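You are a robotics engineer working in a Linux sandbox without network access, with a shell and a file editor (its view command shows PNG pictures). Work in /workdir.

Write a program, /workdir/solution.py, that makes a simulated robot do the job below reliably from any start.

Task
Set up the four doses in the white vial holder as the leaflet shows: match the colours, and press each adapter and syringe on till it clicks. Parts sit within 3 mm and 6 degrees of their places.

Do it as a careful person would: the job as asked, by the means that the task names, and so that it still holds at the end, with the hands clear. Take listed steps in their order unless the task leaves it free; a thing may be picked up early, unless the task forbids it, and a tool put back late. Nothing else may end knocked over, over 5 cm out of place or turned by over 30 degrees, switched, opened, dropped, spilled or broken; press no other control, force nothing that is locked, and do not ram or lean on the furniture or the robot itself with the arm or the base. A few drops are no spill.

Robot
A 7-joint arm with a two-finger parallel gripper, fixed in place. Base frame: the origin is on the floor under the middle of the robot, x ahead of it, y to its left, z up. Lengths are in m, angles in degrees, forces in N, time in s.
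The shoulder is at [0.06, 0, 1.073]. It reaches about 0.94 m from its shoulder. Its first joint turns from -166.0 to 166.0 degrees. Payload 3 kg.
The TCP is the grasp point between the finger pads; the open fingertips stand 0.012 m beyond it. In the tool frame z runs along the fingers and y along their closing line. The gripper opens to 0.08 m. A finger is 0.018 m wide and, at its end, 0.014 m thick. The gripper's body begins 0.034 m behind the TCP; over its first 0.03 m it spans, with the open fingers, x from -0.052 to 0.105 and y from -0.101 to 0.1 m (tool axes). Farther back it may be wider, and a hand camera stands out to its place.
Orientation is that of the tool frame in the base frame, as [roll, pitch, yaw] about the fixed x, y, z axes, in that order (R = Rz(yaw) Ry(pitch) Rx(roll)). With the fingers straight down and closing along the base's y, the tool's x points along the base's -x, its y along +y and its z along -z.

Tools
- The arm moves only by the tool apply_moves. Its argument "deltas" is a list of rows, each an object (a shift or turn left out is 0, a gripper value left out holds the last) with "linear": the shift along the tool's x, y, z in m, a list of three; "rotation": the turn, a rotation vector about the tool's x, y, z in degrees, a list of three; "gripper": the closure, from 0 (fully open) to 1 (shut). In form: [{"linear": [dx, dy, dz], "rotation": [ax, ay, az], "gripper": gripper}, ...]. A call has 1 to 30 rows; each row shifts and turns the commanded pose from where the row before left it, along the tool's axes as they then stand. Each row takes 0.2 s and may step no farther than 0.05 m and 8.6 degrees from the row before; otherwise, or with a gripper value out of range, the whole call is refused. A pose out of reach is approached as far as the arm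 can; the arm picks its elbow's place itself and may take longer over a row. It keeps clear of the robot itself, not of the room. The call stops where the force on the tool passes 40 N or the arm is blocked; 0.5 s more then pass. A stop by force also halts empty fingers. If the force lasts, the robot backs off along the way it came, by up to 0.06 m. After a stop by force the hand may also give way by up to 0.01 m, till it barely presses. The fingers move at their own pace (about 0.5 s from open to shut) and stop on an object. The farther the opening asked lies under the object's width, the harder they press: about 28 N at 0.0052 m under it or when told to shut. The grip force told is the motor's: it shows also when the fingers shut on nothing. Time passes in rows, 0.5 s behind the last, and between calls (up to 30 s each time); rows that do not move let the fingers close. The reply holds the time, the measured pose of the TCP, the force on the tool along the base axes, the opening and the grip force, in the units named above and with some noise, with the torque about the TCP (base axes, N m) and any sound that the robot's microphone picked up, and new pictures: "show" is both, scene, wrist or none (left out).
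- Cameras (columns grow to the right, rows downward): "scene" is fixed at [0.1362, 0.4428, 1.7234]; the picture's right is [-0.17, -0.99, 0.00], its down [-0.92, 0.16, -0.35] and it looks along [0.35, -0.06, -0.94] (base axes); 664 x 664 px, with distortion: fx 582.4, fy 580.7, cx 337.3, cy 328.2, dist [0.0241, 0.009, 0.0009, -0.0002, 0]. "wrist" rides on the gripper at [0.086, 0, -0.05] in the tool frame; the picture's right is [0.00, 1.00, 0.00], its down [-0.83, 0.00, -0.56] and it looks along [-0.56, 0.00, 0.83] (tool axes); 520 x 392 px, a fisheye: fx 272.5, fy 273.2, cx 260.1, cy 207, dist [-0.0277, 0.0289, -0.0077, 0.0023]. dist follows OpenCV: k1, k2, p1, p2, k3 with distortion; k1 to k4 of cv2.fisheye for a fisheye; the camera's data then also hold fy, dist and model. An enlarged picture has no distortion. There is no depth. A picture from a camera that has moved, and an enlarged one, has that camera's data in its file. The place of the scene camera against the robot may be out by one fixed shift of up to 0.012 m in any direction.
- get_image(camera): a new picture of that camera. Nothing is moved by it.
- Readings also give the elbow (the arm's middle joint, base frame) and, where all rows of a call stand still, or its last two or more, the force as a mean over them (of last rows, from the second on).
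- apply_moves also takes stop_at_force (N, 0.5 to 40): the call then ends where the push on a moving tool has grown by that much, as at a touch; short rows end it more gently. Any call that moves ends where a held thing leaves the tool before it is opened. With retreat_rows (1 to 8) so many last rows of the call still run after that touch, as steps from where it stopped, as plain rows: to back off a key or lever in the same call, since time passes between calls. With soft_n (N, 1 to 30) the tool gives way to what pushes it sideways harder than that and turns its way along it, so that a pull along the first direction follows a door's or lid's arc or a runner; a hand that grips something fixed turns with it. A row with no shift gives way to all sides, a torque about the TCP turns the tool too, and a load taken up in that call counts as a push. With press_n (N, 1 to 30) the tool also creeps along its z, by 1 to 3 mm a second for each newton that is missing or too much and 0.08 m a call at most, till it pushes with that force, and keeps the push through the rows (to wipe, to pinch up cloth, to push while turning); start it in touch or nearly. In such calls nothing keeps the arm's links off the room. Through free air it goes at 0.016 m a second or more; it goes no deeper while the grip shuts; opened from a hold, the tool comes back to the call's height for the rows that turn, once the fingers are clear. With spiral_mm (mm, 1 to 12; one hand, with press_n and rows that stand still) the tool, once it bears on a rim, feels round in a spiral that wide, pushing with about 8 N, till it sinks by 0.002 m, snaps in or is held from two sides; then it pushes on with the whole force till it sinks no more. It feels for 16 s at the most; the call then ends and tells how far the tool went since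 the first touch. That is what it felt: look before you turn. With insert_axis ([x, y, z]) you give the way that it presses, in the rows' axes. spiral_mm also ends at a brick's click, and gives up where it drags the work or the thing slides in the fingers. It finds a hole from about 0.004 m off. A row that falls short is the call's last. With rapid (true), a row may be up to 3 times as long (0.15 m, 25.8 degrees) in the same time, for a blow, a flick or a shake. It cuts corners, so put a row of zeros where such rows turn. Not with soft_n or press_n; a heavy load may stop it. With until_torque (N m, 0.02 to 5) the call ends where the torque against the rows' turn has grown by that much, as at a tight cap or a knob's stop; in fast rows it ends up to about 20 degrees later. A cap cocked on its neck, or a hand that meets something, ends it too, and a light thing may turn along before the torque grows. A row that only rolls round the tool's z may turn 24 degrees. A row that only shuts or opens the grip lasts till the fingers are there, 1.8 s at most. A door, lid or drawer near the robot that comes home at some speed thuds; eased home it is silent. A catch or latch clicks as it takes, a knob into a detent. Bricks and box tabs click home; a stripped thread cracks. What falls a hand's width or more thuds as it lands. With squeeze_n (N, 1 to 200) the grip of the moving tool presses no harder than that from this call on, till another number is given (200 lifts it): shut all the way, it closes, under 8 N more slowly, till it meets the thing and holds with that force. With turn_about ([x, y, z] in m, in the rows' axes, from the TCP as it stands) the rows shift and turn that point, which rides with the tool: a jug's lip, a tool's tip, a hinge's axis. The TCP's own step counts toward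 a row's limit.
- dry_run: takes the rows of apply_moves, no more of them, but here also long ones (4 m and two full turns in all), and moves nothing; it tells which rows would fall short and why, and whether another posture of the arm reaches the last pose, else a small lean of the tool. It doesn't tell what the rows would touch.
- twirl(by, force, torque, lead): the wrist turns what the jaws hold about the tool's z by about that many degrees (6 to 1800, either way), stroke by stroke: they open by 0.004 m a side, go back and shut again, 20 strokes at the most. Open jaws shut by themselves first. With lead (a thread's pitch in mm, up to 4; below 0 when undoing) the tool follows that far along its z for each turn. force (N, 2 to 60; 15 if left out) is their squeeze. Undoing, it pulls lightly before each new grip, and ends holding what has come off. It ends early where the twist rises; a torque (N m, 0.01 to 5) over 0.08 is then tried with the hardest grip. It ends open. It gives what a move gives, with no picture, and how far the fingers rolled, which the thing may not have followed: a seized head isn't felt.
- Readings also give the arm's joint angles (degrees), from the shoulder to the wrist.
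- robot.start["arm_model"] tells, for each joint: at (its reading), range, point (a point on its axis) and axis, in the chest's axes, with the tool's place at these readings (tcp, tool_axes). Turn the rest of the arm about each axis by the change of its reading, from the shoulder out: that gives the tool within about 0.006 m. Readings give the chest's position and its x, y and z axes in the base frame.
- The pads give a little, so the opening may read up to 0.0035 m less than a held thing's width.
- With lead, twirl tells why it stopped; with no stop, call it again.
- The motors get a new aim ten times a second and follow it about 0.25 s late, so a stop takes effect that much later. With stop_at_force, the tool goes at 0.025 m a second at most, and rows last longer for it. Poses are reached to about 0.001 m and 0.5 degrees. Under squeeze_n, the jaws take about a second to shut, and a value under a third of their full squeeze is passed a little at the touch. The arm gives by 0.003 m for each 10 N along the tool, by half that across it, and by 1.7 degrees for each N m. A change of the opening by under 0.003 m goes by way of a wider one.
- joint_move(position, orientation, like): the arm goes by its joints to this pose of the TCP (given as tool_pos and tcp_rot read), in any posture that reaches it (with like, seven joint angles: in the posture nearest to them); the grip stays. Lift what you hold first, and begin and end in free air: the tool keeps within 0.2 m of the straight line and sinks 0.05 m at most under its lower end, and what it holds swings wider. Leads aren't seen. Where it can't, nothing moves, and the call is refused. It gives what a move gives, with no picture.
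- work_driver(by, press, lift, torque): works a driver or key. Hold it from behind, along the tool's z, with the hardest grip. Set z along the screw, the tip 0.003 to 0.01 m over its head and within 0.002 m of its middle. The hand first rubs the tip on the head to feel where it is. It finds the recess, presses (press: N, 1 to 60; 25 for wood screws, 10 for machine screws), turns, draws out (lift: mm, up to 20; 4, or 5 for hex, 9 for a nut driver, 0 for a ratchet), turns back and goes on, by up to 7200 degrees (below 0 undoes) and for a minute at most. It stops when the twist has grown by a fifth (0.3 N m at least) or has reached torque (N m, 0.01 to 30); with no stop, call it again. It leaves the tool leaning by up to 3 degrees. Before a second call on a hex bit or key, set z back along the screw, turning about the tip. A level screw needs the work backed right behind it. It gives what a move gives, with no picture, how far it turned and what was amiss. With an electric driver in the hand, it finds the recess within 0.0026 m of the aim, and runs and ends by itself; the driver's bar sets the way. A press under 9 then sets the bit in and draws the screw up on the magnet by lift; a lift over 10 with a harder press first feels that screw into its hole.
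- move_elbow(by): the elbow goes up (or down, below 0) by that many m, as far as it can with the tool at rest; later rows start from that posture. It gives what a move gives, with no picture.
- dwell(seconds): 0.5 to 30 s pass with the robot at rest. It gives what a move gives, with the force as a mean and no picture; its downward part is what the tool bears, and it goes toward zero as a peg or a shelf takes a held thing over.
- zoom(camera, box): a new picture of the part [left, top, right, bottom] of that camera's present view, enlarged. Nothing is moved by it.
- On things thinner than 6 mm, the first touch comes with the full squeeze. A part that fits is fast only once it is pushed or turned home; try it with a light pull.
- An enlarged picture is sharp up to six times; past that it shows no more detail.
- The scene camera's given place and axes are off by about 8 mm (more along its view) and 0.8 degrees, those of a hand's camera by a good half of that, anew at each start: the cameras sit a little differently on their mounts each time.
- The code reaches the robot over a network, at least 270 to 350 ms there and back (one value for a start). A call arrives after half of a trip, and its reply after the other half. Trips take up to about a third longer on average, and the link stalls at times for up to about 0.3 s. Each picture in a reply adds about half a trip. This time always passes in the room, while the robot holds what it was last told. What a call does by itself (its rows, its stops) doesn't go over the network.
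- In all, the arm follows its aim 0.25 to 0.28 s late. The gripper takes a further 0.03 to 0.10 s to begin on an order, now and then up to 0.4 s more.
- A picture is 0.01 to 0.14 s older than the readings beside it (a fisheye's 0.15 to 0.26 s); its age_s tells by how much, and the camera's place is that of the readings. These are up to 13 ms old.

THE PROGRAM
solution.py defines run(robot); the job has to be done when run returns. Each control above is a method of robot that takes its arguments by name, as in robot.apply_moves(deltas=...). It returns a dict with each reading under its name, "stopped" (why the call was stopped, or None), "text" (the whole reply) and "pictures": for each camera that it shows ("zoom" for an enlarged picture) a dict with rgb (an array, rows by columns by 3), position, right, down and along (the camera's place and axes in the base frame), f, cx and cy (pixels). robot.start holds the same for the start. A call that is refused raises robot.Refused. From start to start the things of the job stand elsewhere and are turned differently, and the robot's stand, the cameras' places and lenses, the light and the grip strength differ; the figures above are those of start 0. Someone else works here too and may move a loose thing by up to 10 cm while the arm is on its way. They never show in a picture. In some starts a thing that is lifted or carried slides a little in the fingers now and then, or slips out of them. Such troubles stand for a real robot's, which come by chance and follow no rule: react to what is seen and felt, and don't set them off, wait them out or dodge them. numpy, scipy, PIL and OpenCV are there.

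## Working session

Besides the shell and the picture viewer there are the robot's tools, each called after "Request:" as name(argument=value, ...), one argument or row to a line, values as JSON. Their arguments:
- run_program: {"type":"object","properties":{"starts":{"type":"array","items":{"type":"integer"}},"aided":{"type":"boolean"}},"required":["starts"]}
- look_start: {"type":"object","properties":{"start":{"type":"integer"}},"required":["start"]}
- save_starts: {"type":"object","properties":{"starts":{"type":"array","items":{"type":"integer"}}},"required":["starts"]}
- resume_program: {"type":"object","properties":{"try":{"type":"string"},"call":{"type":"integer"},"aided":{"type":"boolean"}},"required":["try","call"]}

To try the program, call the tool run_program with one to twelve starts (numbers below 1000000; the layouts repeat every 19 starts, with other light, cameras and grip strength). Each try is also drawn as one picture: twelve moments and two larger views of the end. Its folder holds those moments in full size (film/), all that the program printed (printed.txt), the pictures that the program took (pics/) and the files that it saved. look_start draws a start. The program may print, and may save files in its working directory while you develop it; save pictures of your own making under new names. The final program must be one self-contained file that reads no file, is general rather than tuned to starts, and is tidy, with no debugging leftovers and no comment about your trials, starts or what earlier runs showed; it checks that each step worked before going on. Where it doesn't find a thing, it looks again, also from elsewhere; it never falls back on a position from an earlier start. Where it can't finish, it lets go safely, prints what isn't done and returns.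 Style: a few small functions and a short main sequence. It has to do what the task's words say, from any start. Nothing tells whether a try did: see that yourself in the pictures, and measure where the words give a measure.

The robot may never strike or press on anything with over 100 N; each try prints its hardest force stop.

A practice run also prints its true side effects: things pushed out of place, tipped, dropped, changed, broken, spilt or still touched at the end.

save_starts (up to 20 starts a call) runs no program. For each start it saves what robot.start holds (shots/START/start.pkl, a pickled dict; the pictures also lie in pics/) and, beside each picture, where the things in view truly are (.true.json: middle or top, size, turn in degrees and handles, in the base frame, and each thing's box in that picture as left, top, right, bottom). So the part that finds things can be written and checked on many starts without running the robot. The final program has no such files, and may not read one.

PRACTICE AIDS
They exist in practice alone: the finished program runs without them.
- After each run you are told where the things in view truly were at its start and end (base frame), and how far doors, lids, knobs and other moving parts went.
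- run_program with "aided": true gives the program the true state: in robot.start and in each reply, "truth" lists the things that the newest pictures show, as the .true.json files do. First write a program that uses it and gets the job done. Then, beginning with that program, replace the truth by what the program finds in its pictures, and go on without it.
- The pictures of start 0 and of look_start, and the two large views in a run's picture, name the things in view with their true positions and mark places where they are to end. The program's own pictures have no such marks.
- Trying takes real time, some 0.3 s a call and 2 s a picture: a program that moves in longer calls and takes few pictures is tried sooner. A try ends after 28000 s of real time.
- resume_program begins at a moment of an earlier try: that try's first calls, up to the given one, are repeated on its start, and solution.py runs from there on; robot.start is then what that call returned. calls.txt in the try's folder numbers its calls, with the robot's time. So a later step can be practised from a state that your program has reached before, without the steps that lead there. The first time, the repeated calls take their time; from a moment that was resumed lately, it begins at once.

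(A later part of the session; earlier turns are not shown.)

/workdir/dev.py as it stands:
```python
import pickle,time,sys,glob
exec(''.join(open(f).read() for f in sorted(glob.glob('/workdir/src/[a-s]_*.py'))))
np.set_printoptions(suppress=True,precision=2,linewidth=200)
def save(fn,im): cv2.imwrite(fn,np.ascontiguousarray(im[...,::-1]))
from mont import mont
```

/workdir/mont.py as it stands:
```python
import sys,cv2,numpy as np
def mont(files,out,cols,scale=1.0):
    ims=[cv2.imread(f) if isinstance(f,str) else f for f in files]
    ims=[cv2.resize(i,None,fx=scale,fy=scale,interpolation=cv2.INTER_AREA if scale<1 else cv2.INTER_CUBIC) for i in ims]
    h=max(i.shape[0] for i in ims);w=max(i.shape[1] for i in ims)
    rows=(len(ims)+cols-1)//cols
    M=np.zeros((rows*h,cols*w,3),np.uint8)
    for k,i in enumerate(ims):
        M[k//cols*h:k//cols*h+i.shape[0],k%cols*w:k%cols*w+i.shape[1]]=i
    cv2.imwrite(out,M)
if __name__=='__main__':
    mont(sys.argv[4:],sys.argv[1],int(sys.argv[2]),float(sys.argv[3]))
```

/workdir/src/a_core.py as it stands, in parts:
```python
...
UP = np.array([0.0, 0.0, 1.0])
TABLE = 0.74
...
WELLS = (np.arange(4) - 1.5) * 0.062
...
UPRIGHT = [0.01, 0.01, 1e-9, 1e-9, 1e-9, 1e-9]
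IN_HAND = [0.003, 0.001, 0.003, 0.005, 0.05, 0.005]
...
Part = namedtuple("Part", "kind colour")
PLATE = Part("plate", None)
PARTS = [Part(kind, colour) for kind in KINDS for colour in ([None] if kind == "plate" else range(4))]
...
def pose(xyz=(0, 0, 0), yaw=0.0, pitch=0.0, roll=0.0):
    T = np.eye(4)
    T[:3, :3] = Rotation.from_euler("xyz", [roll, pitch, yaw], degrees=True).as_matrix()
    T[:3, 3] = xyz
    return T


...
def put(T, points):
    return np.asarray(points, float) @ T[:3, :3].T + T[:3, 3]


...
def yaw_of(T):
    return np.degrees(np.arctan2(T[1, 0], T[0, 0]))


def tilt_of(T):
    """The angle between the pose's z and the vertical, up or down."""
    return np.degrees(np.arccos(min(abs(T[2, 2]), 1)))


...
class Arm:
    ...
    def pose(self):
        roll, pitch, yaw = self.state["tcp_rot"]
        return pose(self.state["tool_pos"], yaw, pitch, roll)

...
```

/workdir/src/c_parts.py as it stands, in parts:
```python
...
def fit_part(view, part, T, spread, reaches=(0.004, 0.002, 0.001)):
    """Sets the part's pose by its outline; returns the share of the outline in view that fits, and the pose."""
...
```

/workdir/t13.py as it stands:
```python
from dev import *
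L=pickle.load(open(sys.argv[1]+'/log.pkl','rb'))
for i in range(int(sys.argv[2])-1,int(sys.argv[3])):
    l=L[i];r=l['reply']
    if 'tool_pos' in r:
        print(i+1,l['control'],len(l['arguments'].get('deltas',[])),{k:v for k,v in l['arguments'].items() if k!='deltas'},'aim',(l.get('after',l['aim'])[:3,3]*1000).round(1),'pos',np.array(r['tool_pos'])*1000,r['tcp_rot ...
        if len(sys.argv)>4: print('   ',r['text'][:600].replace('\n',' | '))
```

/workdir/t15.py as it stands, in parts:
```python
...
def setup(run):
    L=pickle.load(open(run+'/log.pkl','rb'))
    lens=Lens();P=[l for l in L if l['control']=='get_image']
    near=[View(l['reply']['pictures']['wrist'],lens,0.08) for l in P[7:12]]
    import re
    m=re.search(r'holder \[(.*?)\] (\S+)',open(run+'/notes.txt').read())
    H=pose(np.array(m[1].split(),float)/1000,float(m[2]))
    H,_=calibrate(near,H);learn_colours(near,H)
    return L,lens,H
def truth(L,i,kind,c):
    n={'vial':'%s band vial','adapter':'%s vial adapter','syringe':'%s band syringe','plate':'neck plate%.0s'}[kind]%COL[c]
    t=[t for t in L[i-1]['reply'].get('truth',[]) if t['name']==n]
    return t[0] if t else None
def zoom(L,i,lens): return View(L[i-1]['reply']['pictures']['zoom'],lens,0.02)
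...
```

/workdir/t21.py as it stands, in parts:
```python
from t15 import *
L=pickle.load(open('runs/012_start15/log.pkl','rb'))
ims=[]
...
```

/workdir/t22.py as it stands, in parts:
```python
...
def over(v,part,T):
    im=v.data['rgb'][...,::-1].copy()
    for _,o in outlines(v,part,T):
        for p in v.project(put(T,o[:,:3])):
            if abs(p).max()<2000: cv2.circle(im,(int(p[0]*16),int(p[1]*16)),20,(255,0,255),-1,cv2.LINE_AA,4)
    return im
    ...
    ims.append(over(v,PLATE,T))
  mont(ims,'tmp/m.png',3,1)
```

Request:
run_program(
  starts=[0,1,2,3],
  aided=true,
)

```text
start 0: the program crashed; ended at 209 s after 101 calls; force stops 0; side effects: none; picture: runs/016_start0/film.png
truly, at the start (base frame, m): neck plate middle [0.534, 0.578, 0.746], turned -44.0 degrees; blue band vial middle [0.343, 0.455, 0.775], turned -144.0 degrees; red band vial middle [0.198, 0.53, 0.775], turned -67.0 degrees; green band vial middle [0.389, 0.726, 0.775], turned -62.0 degrees; yellow band vial middle [0.278, 0.63, 0.775], turned -23.0 degrees; blue vial adapter middle [0.355, 0.345, 0.757], turned -53.0 degrees; blue band syringe middle [0.682, 0.402, 0.811], turned -51.0 degrees; red vial adapter middle [0.306, 0.529, 0.757], turned 39.0 degrees; red band syringe middle [0.597, 0.332, 0.811], turned -51.0 degrees; green vial adapter middle [0.43, 0.264, 0.757], turned 114.0 degrees; green band syringe middle [0.64, 0.367, 0.811], turned -51.0 degrees; yellow vial adapter middle [0.502, 0.145, 0.757], turned 25.0 degrees; yellow band syringe middle [0.551, 0.297, 0.811], turned -51.0 degrees
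truly, at the end (base frame, m): neck plate middle [0.534, 0.578, 0.746], turned -44.0 degrees; blue band vial middle [0.391, 0.538, 0.781], turned -144.0 degrees; red band vial middle [0.436, 0.494, 0.781], turned -67.0 degrees; green band vial middle [0.48, 0.45, 0.781], turned -61.0 degrees; yellow band vial middle [0.524, 0.406, 0.781], turned -176.0 degrees; blue vial adapter middle [0.355, 0.345, 0.757], turned -53.0 degrees; blue band syringe middle [0.682, 0.402, 0.811], turned -51.0 degrees; red vial adapter middle [0.306, 0.529, 0.757], turned 39.0 degrees; red band syringe middle [0.597, 0.332, 0.811], turned -51.0 degrees; green vial adapter middle [0.43, 0.264, 0.757], turned 114.0 degrees; green band syringe middle [0.64, 0.367, 0.811], turned -51.0 degrees; yellow vial adapter middle [0.502, 0.145, 0.757], turned 25.0 degrees; yellow band syringe middle [0.551, 0.297, 0.811], turned -51.0 degrees; dose leaflet middle [0.704, 0.672, 0.873], turned -39.0 degrees; syringe stand middle [0.617, 0.349, 0.76], turned -51.0 degrees
truly, parts that move: left spill locker door turns from 0 (shut) to 105 (open) degrees: 0 at the start, 0 to 0 on the way, 0 at the end; brown ward carton right bottom flap turns from 90 (shut) to 0 (open) degrees: -0 at the start, -0 to -0 on the way, -0 at the end; brown ward carton right wall turns from 90 (shut) to 0 (open) degrees: 2 at the start, 2 to 2 on the way, 2 at the end; brown ward carton right top flap turns from 90 (shut) to 0 (open) degrees: -0 at the start, -0 to -0 on the way, -0 at the end
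plate None the arm was stopped on its way
Not done: the arm was stopped on its way
Traceback (most recent call last):
  File "solution.py", line 889, in run
    plain_run(robot)
    ~~~~~~~~~^^^^^^^
  File "solution.py", line 850, in run
    bench.look_from([(0, -0.1, 0.3, -90, 15), (0, -0.12, 0.26, -90, -20)])
    ~~~~~~~~~~~~~~~^^^^^^^^^^^^^^^^^^^^^^^^^^^^^^^^^^^^^^^^^^^^^^^^^^^^^^^
  File "solution.py", line 632, in look_from
    self.travel(self.holder @ hand((u, v, height), yaw, lean), width=0.08)
    ~~~~~~~~~~~^^^^^^^^^^^^^^^^^^^^^^^^^^^^^^^^^^^^^^^^^^^^^^^^^^^^^^^^^^^
  File "solution.py", line 627, in travel
    raise Trouble("the arm was stopped on its way")
<run_path>.Trouble: the arm was stopped on its way

start 1: the program crashed; ended at 207 s after 101 calls; force stops 0; side effects: none; picture: runs/016_start1/film.png
truly, at the start (base frame, m): neck plate middle [0.441, 0.655, 0.746], turned -41.0 degrees; blue band vial middle [0.117, 0.679, 0.775], turned 132.0 degrees; red band vial middle [0.328, 0.469, 0.775], turned -81.0 degrees; green band vial middle [0.263, 0.776, 0.775], turned 166.0 degrees; yellow band vial middle [0.191, 0.716, 0.775], turned -128.0 degrees; blue vial adapter middle [0.338, 0.359, 0.757], turned -32.0 degrees; blue band syringe middle [0.553, 0.492, 0.811], turned -47.0 degrees; red vial adapter middle [0.265, 0.566, 0.757], turned 99.0 degrees; red band syringe middle [0.473, 0.415, 0.811], turned -47.0 degrees; green vial adapter middle [0.23, 0.614, 0.757], turned -27.0 degrees; green band syringe middle [0.514, 0.453, 0.811], turned -47.0 degrees; yellow vial adapter middle [0.18, 0.507, 0.757], turned 91.0 degrees; yellow band syringe middle [0.431, 0.376, 0.811], turned -47.0 degrees
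truly, at the end (base frame, m): neck plate middle [0.441, 0.655, 0.746], turned -41.0 degrees; blue band vial middle [0.286, 0.643, 0.781], turned 132.0 degrees; red band vial middle [0.329, 0.6, 0.781], turned -81.0 degrees; green band vial middle [0.373, 0.555, 0.781], turned 166.0 degrees; yellow band vial middle [0.418, 0.511, 0.781], turned 92.0 degrees; blue vial adapter middle [0.338, 0.359, 0.757], turned -32.0 degrees; blue band syringe middle [0.553, 0.492, 0.811], turned -47.0 degrees; red vial adapter middle [0.265, 0.566, 0.757], turned 99.0 degrees; red band syringe middle [0.473, 0.415, 0.811], turned -47.0 degrees; green vial adapter middle [0.23, 0.614, 0.757], turned -27.0 degrees; green band syringe middle [0.514, 0.453, 0.811], turned -47.0 degrees; yellow vial adapter middle [0.18, 0.507, 0.757], turned 91.0 degrees; yellow band syringe middle [0.431, 0.376, 0.811], turned -47.0 degrees; dose leaflet middle [0.55, 0.853, 0.873], turned -37.0 degrees; syringe stand middle [0.492, 0.434, 0.76], turned -47.0 degrees
truly, parts that move: left spill locker door turns from 0 (shut) to 105 (open) degrees: 0 at the start, 0 to 0 on the way, 0 at the end; brown ward carton right wall turns from 90 (shut) to 0 (open) degrees: 2 at the start, 2 to 2 on the way, 2 at the end; brown ward carton right bottom flap turns from 90 (shut) to 0 (open) degrees: -0 at the start, -0 to -0 on the way, -0 at the end
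plate None the arm was stopped on its way
Not done: the arm was stopped on its way
Traceback (most recent call last):
  File "solution.py", line 889, in run
    plain_run(robot)
    ~~~~~~~~~^^^^^^^
  File "solution.py", line 850, in run
    bench.look_from([(0, -0.1, 0.3, -90, 15), (0, -0.12, 0.26, -90, -20)])
    ~~~~~~~~~~~~~~~^^^^^^^^^^^^^^^^^^^^^^^^^^^^^^^^^^^^^^^^^^^^^^^^^^^^^^^
  File "solution.py", line 632, in look_from
    self.travel(self.holder @ hand((u, v, height), yaw, lean), width=0.08)
    ~~~~~~~~~~~^^^^^^^^^^^^^^^^^^^^^^^^^^^^^^^^^^^^^^^^^^^^^^^^^^^^^^^^^^^
  File "solution.py", line 627, in travel
    raise Trouble("the arm was stopped on its way")
<run_path>.Trouble: the arm was stopped on its way

start 2: the program ran to its end; ended at 555 s after 303 calls; force stops 0; side effects: none; picture: runs/016_start2/film.png
truly, at the start (base frame, m): neck plate middle [0.44, 0.423, 0.746], turned -43.0 degrees; blue band vial middle [0.213, 0.535, 0.775], turned 31.0 degrees; red band vial middle [0.15, 0.339, 0.775], turned 86.0 degrees; green band vial middle [0.296, 0.567, 0.775], turned -156.0 degrees; yellow band vial middle [0.115, 0.452, 0.775], turned -37.0 degrees; blue vial adapter middle [0.355, 0.259, 0.757], turned 38.0 degrees; blue band syringe middle [0.615, 0.32, 0.811], turned -46.0 degrees; red vial adapter middle [0.438, 0.131, 0.757], turned -3.0 degrees; red band syringe middle [0.536, 0.243, 0.811], turned -46.0 degrees; green vial adapter middle [0.362, 0.14, 0.757], turned 10.0 degrees; green band syringe middle [0.576, 0.282, 0.811], turned -46.0 degrees; yellow vial adapter middle [0.311, 0.183, 0.757], turned -99.0 degrees; yellow band syringe middle [0.494, 0.204, 0.811], turned -46.0 degrees; red tape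 gun middle [0.062, 0.626, 0.769], turned 55.0 degrees
truly, at the end (base frame, m): neck plate middle [0.351, 0.365, 0.799], turned -45.0 degrees; blue band vial middle [0.285, 0.431, 0.781], turned 30.0 degrees; red band vial middle [0.329, 0.387, 0.781], turned 86.0 degrees; green band vial middle [0.372, 0.344, 0.781], turned -156.0 degrees; yellow band vial middle [0.417, 0.3, 0.781], turned -167.0 degrees; blue vial adapter middle [0.285, 0.431, 0.824], turned 37.0 degrees; blue band syringe middle [0.285, 0.431, 0.897], turned -45.0 degrees; red vial adapter middle [0.329, 0.387, 0.824], turned -4.0 degrees; red band syringe middle [0.329, 0.387, 0.897], turned -45.0 degrees; green vial adapter middle [0.373, 0.344, 0.824], turned 10.0 degrees; green band syringe middle [0.374, 0.344, 0.897], turned -45.0 degrees; yellow vial adapter middle [0.417, 0.3, 0.824], turned -90.0 degrees; yellow band syringe middle [0.418, 0.299, 0.897], turned -45.0 degrees; syringe stand middle [0.554, 0.262, 0.76], turned -46.0 degrees
truly, parts that move: left spill locker door turns from 0 (shut) to 105 (open) degrees: 0 at the start, 0 to 0 on the way, 0 at the end; brown ward carton right wall turns from 90 (shut) to 0 (open) degrees: 2 at the start, 2 to 2 on the way, 2 at the end; brown ward carton right bottom flap turns from 90 (shut) to 0 (open) degrees: -0 at the start, -0 to -0 on the way, -0 at the end

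start 3: the program ran to its end; ended at 505 s after 281 calls; force stops 0; side effects: none; picture: runs/016_start3/film.png
truly, at the start (base frame, m): neck plate middle [0.46, 0.521, 0.746], turned -28.0 degrees; blue band vial middle [0.294, 0.405, 0.775], turned 176.0 degrees; red band vial middle [0.144, 0.425, 0.775], turned -141.0 degrees; green band vial middle [0.221, 0.651, 0.775], turned 131.0 degrees; yellow band vial middle [0.146, 0.584, 0.775], turned 109.0 degrees; blue vial adapter middle [0.215, 0.465, 0.757], turned -80.0 degrees; blue band syringe middle [0.56, 0.322, 0.811], turned -45.0 degrees; red vial adapter middle [0.291, 0.26, 0.757], turned 121.0 degrees; red band syringe middle [0.483, 0.243, 0.811], turned -45.0 degrees; green vial adapter middle [0.303, 0.614, 0.757], turned 120.0 degrees; green band syringe middle [0.522, 0.283, 0.811], turned -45.0 degrees; yellow vial adapter middle [0.173, 0.354, 0.757], turned 31.0 degrees; yellow band syringe middle [0.441, 0.203, 0.811], turned -45.0 degrees; syringe stand middle [0.501, 0.263, 0.76], turned -45.0 degrees
truly, at the end (base frame, m): neck plate middle [0.351, 0.436, 0.799], turned -45.0 degrees; blue band vial middle [0.285, 0.502, 0.781], turned 177.0 degrees; red band vial middle [0.329, 0.458, 0.781], turned -142.0 degrees; green band vial middle [0.373, 0.415, 0.781], turned 131.0 degrees; yellow band vial middle [0.417, 0.37, 0.781], turned 119.0 degrees; blue vial adapter middle [0.285, 0.502, 0.824], turned -78.0 degrees; blue band syringe middle [0.285, 0.502, 0.897], turned 135.0 degrees; red vial adapter middle [0.329, 0.458, 0.824], turned 120.0 degrees; red band syringe middle [0.329, 0.459, 0.897], turned 134.0 degrees; green vial adapter middle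 [0.373, 0.415, 0.824], turned 119.0 degrees; green band syringe middle [0.373, 0.415, 0.897], turned -46.0 degrees; yellow vial adapter middle [0.417, 0.37, 0.824], turned 30.0 degrees; yellow band syringe middle [0.416, 0.371, 0.897], turned -45.0 degrees; syringe stand middle [0.501, 0.263, 0.76], turned -45.0 degrees
truly, parts that move: left spill locker door turns from 0 (shut) to 105 (open) degrees: 0 at the start, 0 to 0 on the way, 0 at the end; brown ward carton right top flap turns from 90 (shut) to 0 (open) degrees: -0 at the start, -0 to -0 on the way, -0 at the end; brown ward carton right wall turns from 90 (shut) to 0 (open) degrees: 2 at the start, 2 to 2 on the way, 2 at the end
syringe 1 it is no longer where it was seen
```

```bash
cd /workdir; tail -12 runs/016_start0/notes.txt; python t13.py runs/016_start0 92 101 v | cut -c1-700; cat runs/016_start3/notes.txt
```

```text
[74]   over [0.6 0.2]
[76]   held 0.0194 0.9600 [-0.2  0.1 -0. ] tilt 0.2
[76]   pressed [ 0.2  0.7 -0.2] 0.1000 [] [-0.6, 0.5, 0.7]
[78] pick vial 3 0 0 0.0430
[80]   hover 1.0000 [ 1.3 -1.8  0. ]
[86]   held 0.0193 1.0000 [-0.4 -0.1 -0.8] tilt -0.1
[87]   carry -150 0.0148
[89]   held 0.0193 0.9400 [ 0.   0.1 -1. ] tilt 0.0
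[92]   over [0.5 0.2]
[94]   held 0.0193 1.0000 [ 0.3  0.2 -0.1] tilt -0.4
[94]   pressed [-0.6 -0.6 -0.3] 0.5000 [] [-0.4, -0.4, 1.7]
[97] TROUBLE plate None the arm was stopped on its way
92 apply_moves 2 {'stop_at_force': 5} aim [522.7 406.1 836.8] pos [523.2 406.3 837.1] [179.9, 0.1, 164.9] [67.4, 34.3, -26.9, 111.8, 23.8, 39.3, 40.9] [-0.2, -0.2, -1.6] 0.0193 None
    time: 194.0 | tool_pos: [0.5232, 0.4063, 0.8371] | tcp_rot: [179.9, 0.1, 164.9] | force: [-0.2, -0.2, -1.6] | moment: [-0.01, -0.03, -0.01] | grip_width: 0.0193 | grasp_force: 28.6 | joint angles: [67.4, 34.3, -26.9, 111.8, 23.8, 39.3, 40.9] | elbow: [0.1868, 0.2054, 1.2931] | joints allow a turn about the tool's z of: [100.0, -300.0] | chest position: [-0.0, -0.0001, 1.0732] | chest axes: [[1.0, 0.0, 0.0], [0.0, 1.0, 0.0], [0.0, 0.0, 1.0]]
93 apply_moves 13 {'stop_at_force': 12} aim [523.8 406.5 817.6] pos [523.8 406.5 817.6] [180.0, 0.0, 165.3] [67.4, 36.9, -26.7, 111.1, 26.0, 38.0, 39.1] [-0.4, -0.4, 1.7] 0.0193 stopped in row 10: the force on the tool changed by as much as was asked; the commanded pose now lies on the row's line, as far along as the tool got
    time: 197.0 | tool_pos: [0.5238, 0.4065, 0.8176] | tcp_rot: [180.0, 0.0, 165.3] | force: [-0.4, -0.4, 1.7] | moment: [-0.01, -0.04, 0.03] | grip_width: 0.0193 | grasp_force: 28.2 | joint angles: [67.4, 36.9, -26.7, 111.1, 26.0, 38.0, 39.1] | elbow: [0.192, 0.2161, 1.2831] | joints allow a turn about the tool's z of: [100.0, -300.0] | chest position: [-0.0, -0.0001, 1.0732] | chest axes: [[1.0, 0.0, 0.0], [0.0, 1.0, 0.0], [0.0, 0.0, 1.0]] | stopped in row 10: the force on the tool changed by as much as was asked; the commanded pose now lies on the row's line, as far along as the tool got
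95 apply_moves 1 {} aim [522.7 406.1 817.6] pos [523.7 406.5 817.6] [180.0, 0.0, 165.3] [67.4, 36.9, -26.8, 111.1, 26.0, 38.0, 39.1] [0.4, 0.2, -0.9] 0.036 None
    time: 198.9 | tool_pos: [0.5237, 0.4065, 0.8176] | tcp_rot: [180.0, 0.0, 165.3] | force: [0.4, 0.2, -0.9] | mean force: [0.11, -0.11, 0.0] | moment: [-0.04, -0.03, 0.01] | grip_width: 0.036 | grasp_force: 0.2 | joint angles: [67.4, 36.9, -26.8, 111.1, 26.0, 38.0, 39.1] | elbow: [0.192, 0.2161, 1.2831] | joints allow a turn about the tool's z of: [100.0, -300.0] | chest position: [-0.0, -0.0001, 1.0732] | chest axes: [[1.0, 0.0, 0.0], [0.0, 1.0, 0.0], [0.0, 0.0, 1.0]]
96 apply_moves 3 {} aim [522.7 406.1 857.6] pos [523.5 405.5 857.2] [180.0, 0.1, 165.3] [68.9, 32.2, -28.9, 112.0, 22.9, 41.4, 41.0] [0.8, -0.2, -0.2] 0.036 None
    time: 200.4 | tool_pos: [0.5235, 0.4055, 0.8572] | tcp_rot: [180.0, 0.1, 165.3] | force: [0.8, -0.2, -0.2] | moment: [-0.03, -0.01, 0.0] | grip_width: 0.036 | grasp_force: 0.1 | joint angles: [68.9, 32.2, -28.9, 112.0, 22.9, 41.4, 41.0] | elbow: [0.1797, 0.1996, 1.3041] | joints allow a turn about the tool's z of: [100.0, -300.0] | chest position: [-0.0, -0.0001, 1.0732] | chest axes: [[1.0, 0.0, 0.0], [0.0, 1.0, 0.0], [0.0, 0.0, 1.0]]
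97 apply_moves 15 {} aim [551.8 588.7 938.8] pos [551.8 588.7 938.8] [-180.0, -9.2, -136.1] [54.8, 65.9, -14.9, 32.8, 14.2, 91.5, 2.8] [0.0, 0.0, 1.2] 0.0802 None
    time: 204.0 | tool_pos: [0.5518, 0.5887, 0.9388] | tcp_rot: [-180.0, -9.2, -136.1] | force: [0.0, 0.0, 1.2] | moment: [-0.02, 0.0, -0.02] | grip_width: 0.0802 | grasp_force: 0.1 | joint angles: [54.8, 65.9, -14.9, 32.8, 14.2, 91.5, 2.8] | elbow: [0.2614, 0.2494, 1.1292] | out of reach, approached as far as the arm can: row 12 (row 12: the arm is stretched; short by 0.012 m and 3.0 degrees) | joints allow a turn about the tool's z of: [110.0, -220.0] | chest position: [-0.0, -0.0001, 1.0732] | chest axes: [[1.0, 0.0, 0.0], [0.0, 1.0, 0.0], [0.0, 0.0, 1.0]]
98 apply_moves 1 {} aim [551.8 588.7 938.8] pos [551.8 588.7 939.1] [179.9, -9.3, -136.2] [54.8, 65.8, -14.9, 32.9, 14.2, 91.5, 2.9] [-0.1, -0.5, -0.1] 0.0658 None
    time: 205.2 | tool_pos: [0.5518, 0.5887, 0.9391] | tcp_rot: [179.9, -9.3, -136.2] | force: [-0.1, -0.5, -0.1] | mean force: [0.34, 0.01, -0.16] | moment: [-0.01, 0.01, 0.01] | grip_width: 0.0658 | grasp_force: 0.1 | joint angles: [54.8, 65.8, -14.9, 32.9, 14.2, 91.5, 2.9] | elbow: [0.2633, 0.2495, 1.131] | joints allow a turn about the tool's z of: [120.0, -220.0] | chest position: [-0.0, -0.0001, 1.0732] | chest axes: [[1.0, 0.0, 0.0], [0.0, 1.0, 0.0], [0.0, 0.0, 1.0]]
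99 apply_moves 3 {} aim [550.8 587.3 955.9] pos [550.8 587.3 955.9] [179.9, -9.3, -136.2] [53.3, 65.9, -11.5, 29.7, 11.3, 94.1, 3.8] [-0.8, 0.0, -0.1] 0.0658 None
    time: 206.5 | tool_pos: [0.5508, 0.5873, 0.9559] | tcp_rot: [179.9, -9.3, -136.2] | force: [-0.8, 0.0, -0.1] | moment: [-0.02, 0.01, -0.04] | grip_width: 0.0658 | grasp_force: 0.0 | joint angles: [53.3, 65.9, -11.5, 29.7, 11.3, 94.1, 3.8] | elbow: [0.2662, 0.2472, 1.1273] | out of reach, approached as far as the arm can: row 2 (row 2: the arm is stretched; short by 0.017 m and 0.0 degrees) | joints allow a turn about the tool's z of: [110.0, -220.0] | chest position: [-0.0, -0.0001, 1.0732] | chest axes: [[1.0, 0.0, 0.0], [0.0, 1.0, 0.0], [0.0, 0.0, 1.0]]
100 apply_moves 13 {} aim [550.1 586.7 964.4] pos [550.1 586.7 964.4] [180.0, -9.3, -136.2] [52.8, 67.5, -11.3, 25.6, 11.2, 96.7, 4.2] [-0.4, -0.3, 0.7] 0.0799 None
    time: 207.6 | tool_pos: [0.5501, 0.5867, 0.9644] | tcp_rot: [180.0, -9.3, -136.2] | force: [-0.4, -0.3, 0.7] | moment: [-0.04, -0.05, -0.02] | grip_width: 0.0799 | grasp_force: 0.0 | joint angles: [52.8, 67.5, -11.3, 25.6, 11.2, 96.7, 4.2] | elbow: [0.2699, 0.2451, 1.1208] | out of reach, approached as far as the arm can: row 1 (row 1: the arm is stretched; short by 0.019 m and 0.0 degrees) | joints allow a turn about the tool's z of: [110.0, -220.0] | chest position: [-0.0, -0.0001, 1.0732] | chest axes: [[1.0, 0.0, 0.0], [0.0, 1.0, 0.0], [0.0, 0.0, 1.0]]
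101 apply_moves 12 {} aim [548.4 584.2 983.3] pos [548.4 584.2 983.3] [179.9, -9.2, -136.2] [51.8, 67.2, -8.5, 23.0, 8.8, 99.1, 4.8] [1.8, -0.3, -0.9] 0.0799 None
    time: 208.9 | tool_pos: [0.5484, 0.5842, 0.9833] | tcp_rot: [179.9, -9.2, -136.2] | force: [1.8, -0.3, -0.9] | moment: [-0.03, -0.02, -0.01] | grip_width: 0.0799 | grasp_force: 0.1 | joint angles: [51.8, 67.2, -8.5, 23.0, 8.8, 99.1, 4.8] | elbow: [0.2695, 0.2458, 1.1187] | out of reach, approached as far as the arm can: row 1 (row 1: the arm is stretched; short by 0.019 m and 0.0 degrees) | joints allow a turn about the tool's z of: [110.0, -220.0] | chest position: [-0.0, -0.0001, 1.0732] | chest axes: [[1.0, 0.0, 0.0], [0.0, 1.0, 0.0], [0.0, 0.0, 1.0]]
[24] holder [350.9 436.3 740. ] -44.9454 0.0001 [ 3.  -4.1  4.4 -3.5  5.2  5.2]
[24] plate 0.5830
[24] vial [0.87, 0.84, 0.86, 0.8]
[24] adapter [0.93, 0.93, 0.93, 0.93]
[24] syringe [0.87, 0.84, 0.87, 0.82]
[24] pick vial 0 -10 0 0.0360
[26]   hover 0.9444 [0.2 1.4 0. ]
[32]   held 0.0192 0.9800 [0.  0.8 0.5] tilt 0.1
[33]   carry -10 0.0209
[35]   held 0.0192 1.0000 [-0.  -0.2 -0.1] tilt -0.1
[38]   over [ 0.5 -1.1]
[40]   held 0.0192 0.9900 [ 0.1 -0.1 -0. ] tilt -0.1
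[40]   pressed [-0.1  0.2 -0.1] 0.5000 [] [0.2, 0.0, 1.6]
[42] pick vial 1 -10 0 0.0482
[44]   hover 1.0000 [0.6 1.3 0. ]
[50]   held 0.0190 1.0000 [2.2 0.4 0.4] tilt -0.5
[51]   carry -10 0.0288
[53]   held 0.0190 1.0000 [ 0.1 -0.1 -0. ] tilt -0.1
[56]   over [0.3 0.2]
[58]   held 0.0190 1.0000 [ 0.3 -0.2  0. ] tilt -0.3
[58]   pressed [ 0.3  0.1 -0.3] 0.5000 [] [0.0, -0.6, -0.8]
[60] pick vial 2 -10 0 0.0350
[62]   hover 0.9333 [0.6 0.2 0. ]
[68]   held 0.0192 0.9800 [-0.8  0.5 -0. ] tilt -0.1
[69]   carry -10 0.0313
[71]   held 0.0192 0.9900 [ 0.  -0.3  0. ] tilt 0.0
[74]   over [0.  0.3]
[76]   held 0.0191 1.0000 [ 0.  -0.1 -0. ] tilt -0.1
[76]   pressed [ 0.1  0.4 -0. ] 0.2000 [] [-0.1, -0.5, 0.8]
[78] pick vial 3 -10 0 0.0530
[80]   hover 0.9889 [ 2.5 -1.2  0. ]
[86]   held 0.0191 1.0000 [-0.8  1.1  0.1] tilt -0.1
[87]   carry 0 0.0133
[89]   held 0.0191 1.0000 [-0.  -0.1  0. ] tilt 0.1
[92]   over [-0. -0.]
[94]   held 0.0191 0.8300 [ 0.1 -0.5  0.2] tilt 0.0
[94]   pressed [ 0.8 -0.1  0.1] 0.2000 [] [-0.1, 0.0, 1.4]
[98] plate 1.0000 [459.7 521.  740. ] -27.6976 [-1.4 -0.3  0. ]
[98]   across 0.0115
[105]   held 0.0509 0.9000 [ 0.8 -0.1  0. ] tilt -0.2
[106]   carry 0 -0.0005
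[108]   held 0.0509 0.8500 [-0.2  0.2 -0.2] tilt -0.2
[111]   over [0.5 1.3]
[113]   again 0.7000 [np.float64(0.7), np.float64(0.35), np.float64(0.7), np.float64(0.7), np.float64(0.34), np.float64(0.27), np.float64(0.22), np.float64(0.23), np.float64(0.32), np.float64(0.23), np.float64(0.15), np.float64(0.13), np.float64(0.22), np.float64(0.24), np.float64(0.29)]
[113]   held 0.0509 0.7000 [ 0.3 -0.1  0. ] tilt -0.1
[113]   pressed [ 0.4  0.5 -0.4] 0.1000 [] [-0.2, -1.2, 1.3]
[115] pick adapter 0 -90 0 0.0229
[117]   hover 0.9459 [ 0.5 -1.   0. ]
[123]   held 0.0138 0.9500 [-1.2  0.1  0.1] tilt -1.2
[124]   carry -90 0.0136
[126]   held 0.0138 1.0000 [-0.1 -0.   0.2] tilt 0.8
[129]   over [0.4 0.1]
[131]   held 0.0138 0.9900 [ 0.6  0.  -0.4] tilt -2.2
[131]   pressed [ 0.4 -0.1 -1. ] 2.1000 ['snap'] [0.6, 0.0, 1.0]
[133] pick adapter 1 -90 0 0.0362
[135]   hover 0.9865 [ 0.2 -0.2  0. ]
[141]   held 0.0138 1.0000 [-0.8  0.2 -0.5] tilt -1.0
[142]   carry -90 0.0153
[144]   held 0.0138 1.0000 [-0.3  0.1 -0.2] tilt 0.3
[147]   over [-0.1 -0.7]
[149]   held 0.0137 0.9600 [1.9 0.1 0.5] tilt -4.4
[149]   pressed [-1.8 -0.1 -0.3] 4.1000 ['snap'] [0.6, -1.3, 3.3]
[151] pick adapter 2 -100 0 0.0124
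[153]   hover 0.9324 [1.4 1.  0. ]
[159]   held 0.0142 0.9700 [ 0.1 -0.6 -0.6] tilt -1.5
[160]   carry -100 0.0153
[162]   held 0.0142 0.9200 [-0.2  0.   0. ] tilt 0.5
[165]   over [-0.3  0.1]
[167]   held 0.0142 0.9200 [1.3 0.5 0.3] tilt -3.2
[167]   pressed [-0.7 -0.7 -0.7] 3.0000 ['snap'] [0.2, -0.3, 3.0]
[169] pick adapter 3 -100 0 0.0984
[171]   hover 0.9459 [-0.3  0.2  0. ]
[177]   held 0.0141 0.9900 [-0.1 -1.  -1. ] tilt -1.3
[178]   carry -100 0.0155
[180]   held 0.0141 1.0000 [-0.4  0.4  0. ] tilt 0.9
[183]   over [-0.1 -0.8]
[185]   held 0.0141 0.9700 [1.9 0.4 0.1] tilt -4.7
[185]   pressed [ 0.3  0.2 -0.7] 3.9000 ['snap'] [0.5, 0.8, 0.2]
[187] pick syringe 0 -180 0 0.0023
[189]   hover 0.9697 [3.3 0.3 0. ]
[195]   held 0.0104 0.9200 [1.1 0.2 2.5] tilt 0.8
[196]   carry 0 0.0814
[198]   held 0.0104 0.9200 [ 0.1  0.1 -1.4] tilt -1.1
[201]   over [0.7 0.5]
[203]   held 0.0104 0.9200 [ 0.9 -0.3  0. ] tilt -0.6
[203]   pressed [ 1.1 -0.2  0.4] 0.6000 ['snap'] [0.4, 0.4, 1.2]
[205] pick syringe 1 0 0 0.0043
[207]   hover 0.4848 [-0.2 -0.6  0. ]
[207] TROUBLE syringe 1 it is no longer where it was seen
[223] vial []
[223] adapter []
[223] syringe [0.43, 0.82, 0.86, 0.87]
[223] pick syringe 1 -180 0 0.0043
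[225]   hover 0.6212 [-2.4 -0.2  0. ]
[231]   held 0.0105 0.9200 [1.7 0.5 0.6] tilt -1.3
[232]   carry 0 0.0317
[234]   held 0.0105 0.9200 [ 0.1 -0.1 -0.5] tilt -0.4
[237]   over [0.7 0.6]
[239]   held 0.0105 0.9200 [ 1.  -0.6  0.2] tilt -0.5
[239]   pressed [2.2 0.1 0.8] 0.8000 ['snap'] [-0.1, 0.4, 1.0]
[241] pick syringe 2 0 0 0.0090
[243]   hover 0.5606 [ 1.1 -1.   0. ]
[249]   held 0.0105 0.9500 [-1.9 -0.4 -0. ] tilt 1.7
[250]   carry 0 0.0281
[252]   held 0.0105 0.9500 [ 0.4  0.1 -0.2] tilt -0.6
[255]   over [-0.5  0.2]
[257]   held 0.0105 0.9500 [-0.2 -0.4  0.3] tilt 0.4
[257]   pressed [0.2 0.7 0.1] 0.5000 ['snap'] [1.0, 0.6, 1.5]
[259] pick syringe 3 0 0 0.0590
[261]   hover 0.9697 [ 0.8 -2.3  0. ]
[267]   held 0.0103 0.9500 [ 0.5 -0.1 -0.1] tilt 0.9
[268]   carry 0 0.0276
[270]   held 0.0103 0.9500 [ 0.3  0.1 -0.2] tilt -0.4
[273]   over [0.8 0.2]
[275]   held 0.0103 0.9500 [-0.  -0.5  0.2] tilt 0.2
[275]   pressed [ 0.2 -0.3  0.3] 0.3000 ['snap'] [0.6, 0.1, 1.3]
```

View /workdir/runs/016_start3/film.png

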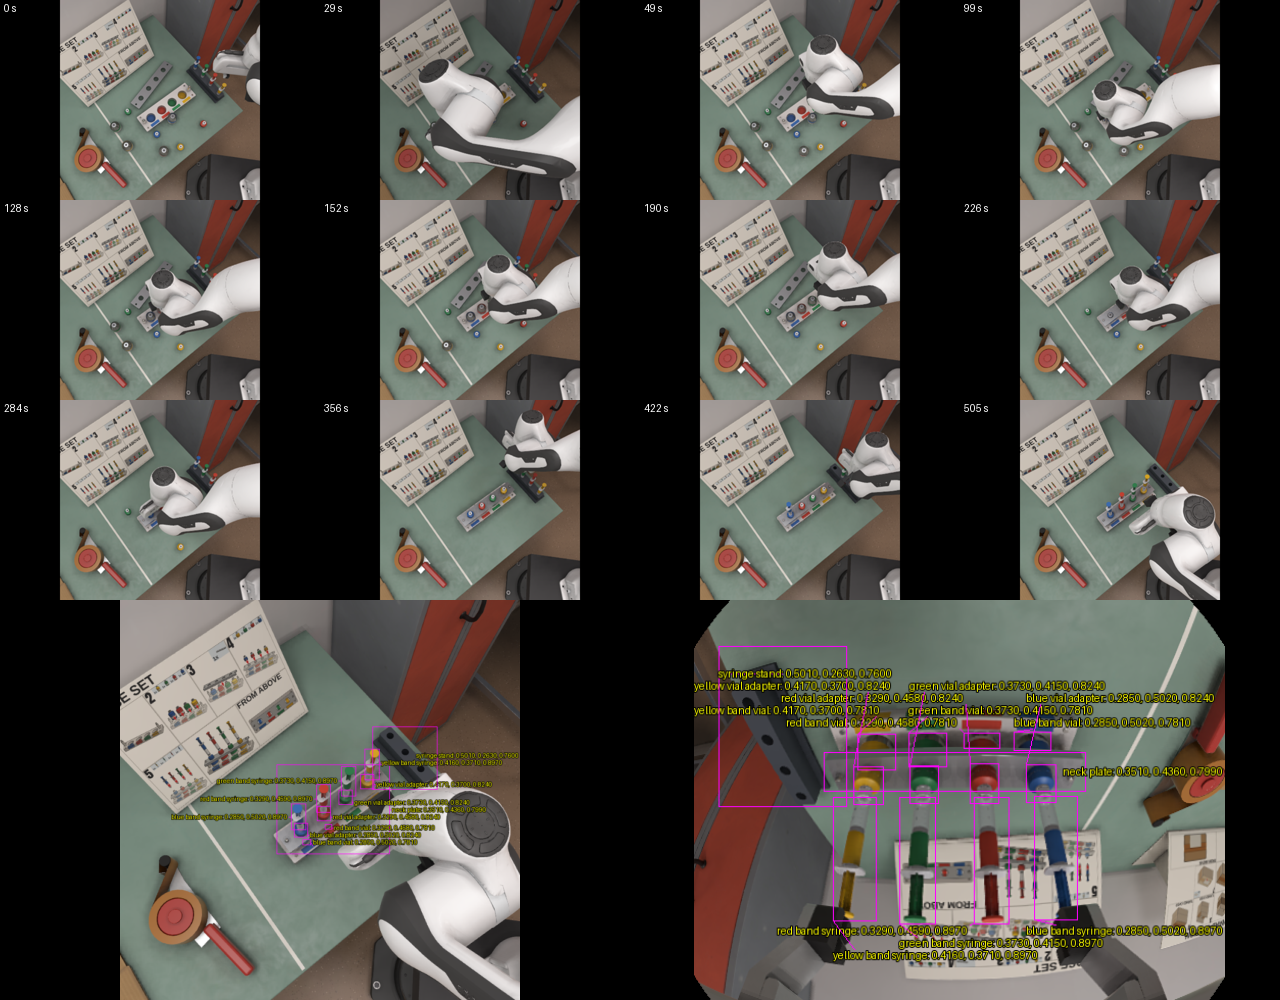

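```bash
cd /workdir; cat > rep.py <<'E'
"""report on runs: final truth against seats, disturbances, notable notes"""
from dev import *
import re,os
COL=['blue','red','green','yellow']
def name(p): return 'neck plate' if p==PLATE else {'vial':'%s band vial','adapter':'%s vial adapter','syringe':'%s band syringe'}[p.kind]%COL[p.colour]
Z={'vial':0.781,'plate':0.799,'adapter':0.824,'syringe':0.897}
for run in sys.argv[1:]:
    L=pickle.load(open(run+'/log.pkl','rb'));notes=open(run+'/notes.txt').read()
    m=re.search(r'holder \[(.*?)\] (\S+)',notes)
    H=pose(np.array(m[1].split(),float)/1000,float(m[2])) if m else np.eye(4)
    last={};ev=[]
    for i,l in enumerate(L,1):
        r=l['reply']
        if 'tool_pos' in r: tcp=np.array(r['tool_pos']);w=r['grip_width']
        for t in r.get('truth',[]):
            n=t['name'];c=np.array(t['centre'])
            if n in last and np.linalg.norm(c-last[n][0])>0.004:
                far=np.linalg.norm(c[:2]-tcp[:2])>0.04
                if far: ev.append('   [%d] %s moved %s tilt %s (last seen %d)'%(i,n,((c-last[n][0])*1000).round(),t.get('tilt'),last[n][2]))
            last[n]=(c,t,i)
    bad=[];worst=[0,0]
    if last:
      for p in PARTS:
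        c,t,_=last.get(name(p),(np.zeros(3),{},0))
        s=put(H,(0 if p==PLATE else WELLS[p.colour],0,0));s[2]=Z[p.kind]
        e=np.linalg.norm(c-s)*1000;worst=[max(worst[0],round(e,1)),max(worst[1],t.get('tilt',0))]
        if e>2.5 or t.get('tilt',0)>4: bad.append('%s %.0fmm %sdeg'%(name(p),e,t.get('tilt')))
    tm=[l['reply']['time'] for l in L if 'time' in l['reply']][-1]
    print(os.path.basename(run),'OK' if last and not bad else 'unaided' if not last else 'BAD %s'%bad[:3],'worst',worst,'calls',len(L),'t',tm)
    for e in ev[:6]: print(e)
    shown=0
    for ln in notes.splitlines():
        k=re.search(r'held (\S+) (\S+) \[(.*?)\] tilt (\S+)',ln)
        big=k and (abs(np.array(k[3].split(),float)).max()>3.5 or abs(float(k[4]))>5.5 or float(k[2])<0.55)
        if re.search('TROUBLE|STOP|HEARD|NOTE',ln) or big:
            shown+=1
            if shown<=14: print('  ',ln[:170])
    extra=notes.count('pressed')-13
    if extra>0: print('   extra presses',extra)
E
python rep.py runs/016_start*; cat > t24.py <<'E'
from t22 import *
L,lens,H=setup('runs/016_start3');ims=[]
for i,c in ((189,0),(207,1),(225,1),(243,2)):
    v=zoom(L,i,lens);t=truth(L,i,'syringe',c);part=Part('syringe',c)
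    T0=pose((*t['centre'][:2],TABLE+0.006),yaw_of(v.tool))
    s,T=fit_part(v,part,T0,UPRIGHT);s2,T2=fit_part(v,part,T0,[0.01,0.01,1e-9,0.03,0.03,1e-9]);print(i,t['tilt'],s,s2,tilt_of(T2),(put(T2,(0,0,0.065))-t['centre'])*1000)
    ims.append(over(v,part,T2)[200:,110:410])
for i,c in ((147-3,1),(149,1),(180,3),(185,3)):
    v=zoom(L,i,lens);t=truth(L,i,'adapter',c);part=Part('adapter',c)
    T0=pose(np.array(t['centre'])-0.017*UP,yaw_of(v.tool))
    s2,T2=fit_part(v,part,T0,IN_HAND);print(i,t['tilt'],s2,tilt_of(T2),(put(T2,(0,0,0.017))-t['centre'])*1000)
    ims.append(over(v,part,T2)[:320,110:410])
mont(ims,'tmp/m.png',4,1.3)
E
python t24.py
```

```text
016_start0 BAD ['neck plate 141mm 0deg', 'blue vial adapter 207mm 0deg', 'red vial adapter 150mm 0deg'] worst [np.float64(331.8), 1] calls 101 t 208.9
   [97] TROUBLE plate None the arm was stopped on its way
016_start1 BAD ['neck plate 130mm 0deg', 'blue vial adapter 297mm 0deg', 'red vial adapter 99mm 0deg'] worst [np.float64(319.1), 1] calls 101 t 207.1
   [97] TROUBLE plate None the arm was stopped on its way
016_start2 OK worst [np.float64(2.0), 1] calls 303 t 554.2
   extra presses 3
016_start3 OK worst [np.float64(0.8), 1] calls 281 t 504.6
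   [207] TROUBLE syringe 1 it is no longer where it was seen
189 0 0.9696969696969697 0.9696969696969697 0.2644624966444052 [-0.72  0.2  -0.  ]
207 1 0.5909090909090909 0.9393939393939394 1.613328832874942 [-0.7   0.38 -0.03]
225 1 0.6212121212121212 0.9696969696969697 1.5875754742519024 [-1.16  0.83 -0.02]
243 1 0.5606060606060606 0.8333333333333334 1.8273819969263043 [ 0.15 -0.37 -0.03]
144 1 1.0 0.25768921381074195 [-0.64  0.02 -0.74]
149 3 0.9594594594594594 3.97213388670464 [-0.7   0.7  -0.28]
180 1 1.0 1.417232382418748 [ 0.02 -0.45 -0.92]
185 3 0.972972972972973 3.7483583240225014 [ 0.11  0.05 -0.62]
```

View /workdir/tmp/m.png

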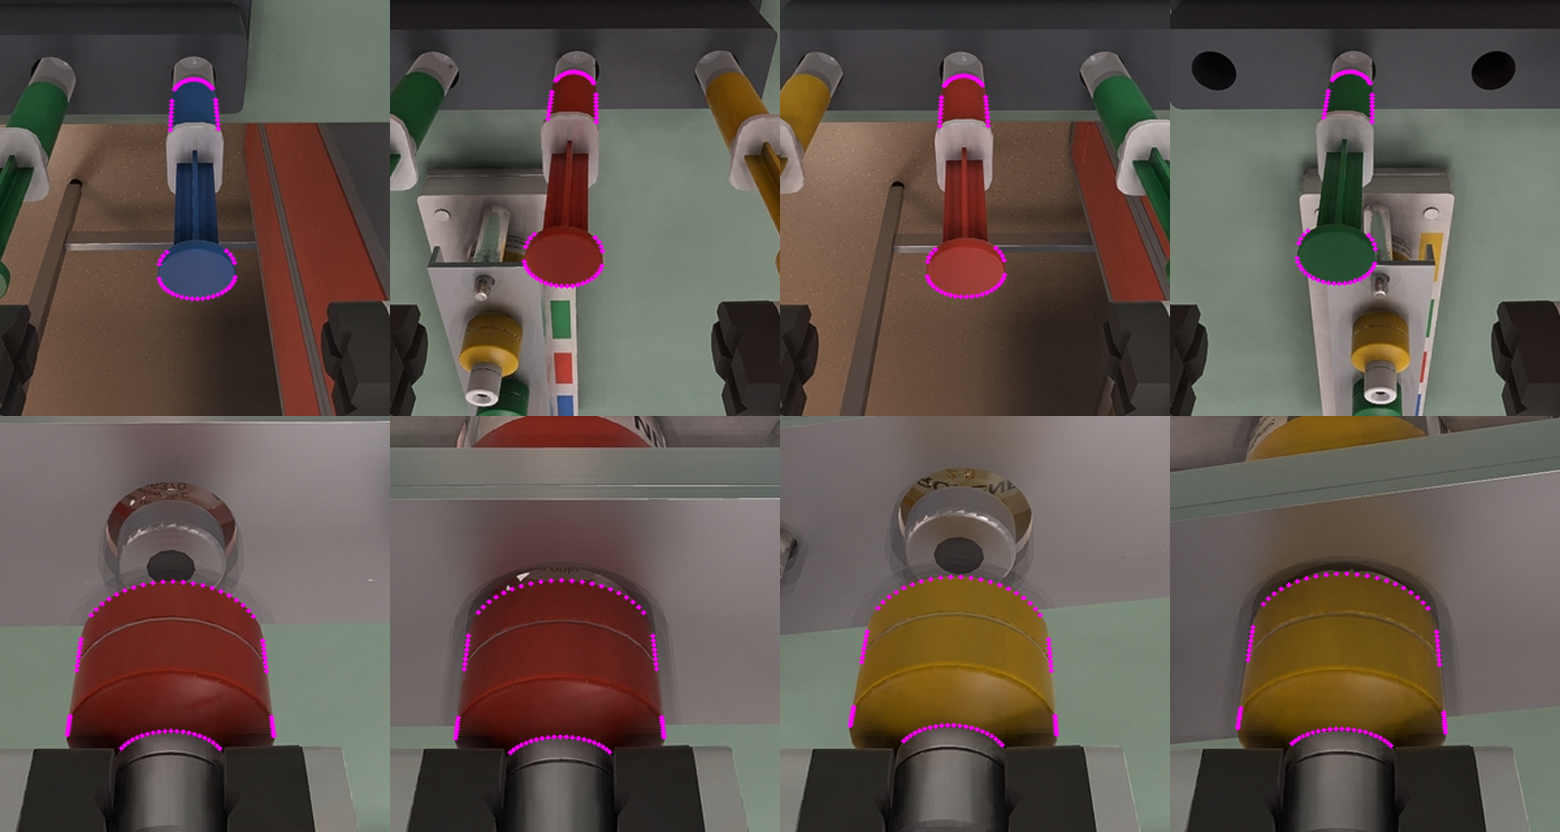

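```bash
cd /workdir; sed -n '/pick adapter 0/,$p' runs/016_start2/notes.txt | grep -v hover | cut -c1-150
```

```text
[134] pick adapter 0 -90 0 0.0220
[142]   held 0.0139 0.9700 [-0.3  0.4 -0.5] tilt -0.2
[143]   carry -90 0.0143
[145]   held 0.0139 0.9900 [-0.8 -0.1 -1. ] tilt -0.6
[148]   over [-0.7  0.4]
[150]   held 0.0138 1.0000 [ 1.4 -0.2  0.2] tilt -2.9
[150]   pressed [-0.2  0.2 -1.2] 2.7000 ['snap'] [-1.0, 0.5, 3.6]
[152] pick adapter 1 -90 0 0.0235
[160]   held 0.0142 1.0000 [ 0.1  0.7 -0.5] tilt -0.5
[161]   carry -90 0.0152
[163]   held 0.0142 1.0000 [-0.8 -0.  -1. ] tilt -0.7
[166]   over [-0.1 -0.1]
[168]   held 0.0142 1.0000 [ 1.6 -0.3  0. ] tilt -3.5
[168]   pressed [ 0.3 -0.5 -1.3] 3.1000 ['snap'] [0.8, -0.3, 2.9]
[170] pick adapter 2 -90 0 0.0226
[178]   held 0.0137 1.0000 [-1.4  0.1 -0.3] tilt -0.9
[179]   carry -90 0.0151
[181]   held 0.0137 0.8800 [-0.6  0.  -0.6] tilt -0.2
[184]   over [-1.3  1.1]
[186]   held 0.0137 0.9700 [ 0.6 -0.  -0.3] tilt -2.0
[186]   pressed [-0.7  0.3 -2. ] 2.0000 ['snap'] [-0.9, 1.6, 0.9]
[188] pick adapter 3 -90 10 0.0707
[196]   held 0.0141 1.0000 [0.4 0.1 2.1] tilt 1.2
[197]   carry -80 0.0119
[199]   held 0.0141 1.0000 [-1.1 -0.  -2.8] tilt -2.2
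[202]   over [ 0.7 -0.1]
[204]   held 0.0141 1.0000 [0.8 0.  0.7] tilt -0.6
[204]   pressed [ 0.2 -0.2 -0.8] 0.3000 ['snap'] [-0.5, 0.7, 2.6]
[206] pick syringe 0 -1 0 0.0022
[214]   held 0.0101 0.9500 [ 0.9  0.7 -1.1] tilt -1.0
[215]   carry 0 0.0849
[217]   held 0.0101 1.0000 [ 0.1 -0.2  0.2] tilt 0.1
[220]   over [ 0.3 -0.2]
[222]   held 0.0101 1.0000 [ 0.5 -1.1 -0.1] tilt -0.4
[222]   pressed [-0.4 -0.3 -0.3] 0.7000 ['snap'] [0.0, -0.6, -0.4]
[224] pick syringe 1 -1 0 0.0062
[232]   held 0.0103 1.0000 [-0.8  0.7 -0.1] tilt -0.3
[233]   carry 0 0.0318
[235]   again 0.7121 [np.float64(0.82), np.float64(0.64), np.float64(0.77), np.float64(0.79), np.float64(0.68), np.float64(0.68), np.float64(0.79), np
[235]   held 0.0103 0.8200 [ 2.2 -0.   3.2] tilt 0.3
[238]   over [-0.8  0.2]
[240]   held 0.0103 0.7700 [-0.1 -0.9  0.5] tilt 0.5
[240]   pressed [-1.1 -0.6 12.1] 0.9000 [] [0.6, 0.5, 2.5]
[242]   held 0.0103 0.8200 [ 0.   0.1 -0.4] tilt -0.3
[245]   over [0.2 0.9]
[247]   held 0.0103 0.7900 [ 0.  -0.   0.4] tilt 0.2
[247]   pressed [-0.9  0.7 11.6] 0.6000 [] [0.8, -0.4, 0.1]
[249]   held 0.0103 0.8200 [-0.1  0.1 -0.5] tilt -0.3
[252]   over [ 0.4 -0. ]
[254]   held 0.0103 0.7900 [ 0.3 -0.3  0.5] tilt 0.2
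[254]   pressed [ 1.7 -0.3  3.6] 0.4000 ['snap'] [-0.4, -1.0, 2.5]
[256] pick syringe 2 -1 0 0.0090
[264]   held 0.0104 0.9100 [-0.2  0.3  0.4] tilt -0.5
[265]   carry 0 0.0315
[267]   held 0.0104 0.9400 [ 0.2 -0.  -0.1] tilt -0.2
[270]   over [-0.3 -0.3]
[272]   held 0.0104 0.8900 [ 0.1 -0.8  0.1] tilt -0.0
[272]   pressed [-0.7  0.3 -0.5] 0.6000 ['snap'] [0.6, 0.1, 1.1]
[274] pick syringe 3 -1 0 0.0590
[282]   held 0.0103 0.9200 [ 0.7  0.  -1.7] tilt -0.9
[283]   carry 0 0.0325
[285]   again 0.6970 [np.float64(0.7), np.float64(0.67), np.float64(0.7), np.float64(0.7), np.float64(0.68), np.float64(0.7), np.float64(0.7), np.floa
[285]   held 0.0103 0.7300 [ 3.4  0.2 -1.2] tilt -4.3
[288]   over [0.5 0.6]
[290]   held 0.0103 0.7700 [-0.6 -0.2  1.5] tilt 1.9
[290]   pressed [-2.   0.1  8.1] 2.0000 [] [-0.5, 0.2, 1.8]
[292]   held 0.0103 0.8300 [-0.3 -0.   1. ] tilt 1.2
[295]   over [-0.8  0.7]
[297]   held 0.0103 0.7700 [ 0.7 -0.5 -1. ] tilt -1.4
[297]   pressed [2.  0.6 0.1] 1.9000 ['snap'] [0.0, -0.7, -0.1]
```

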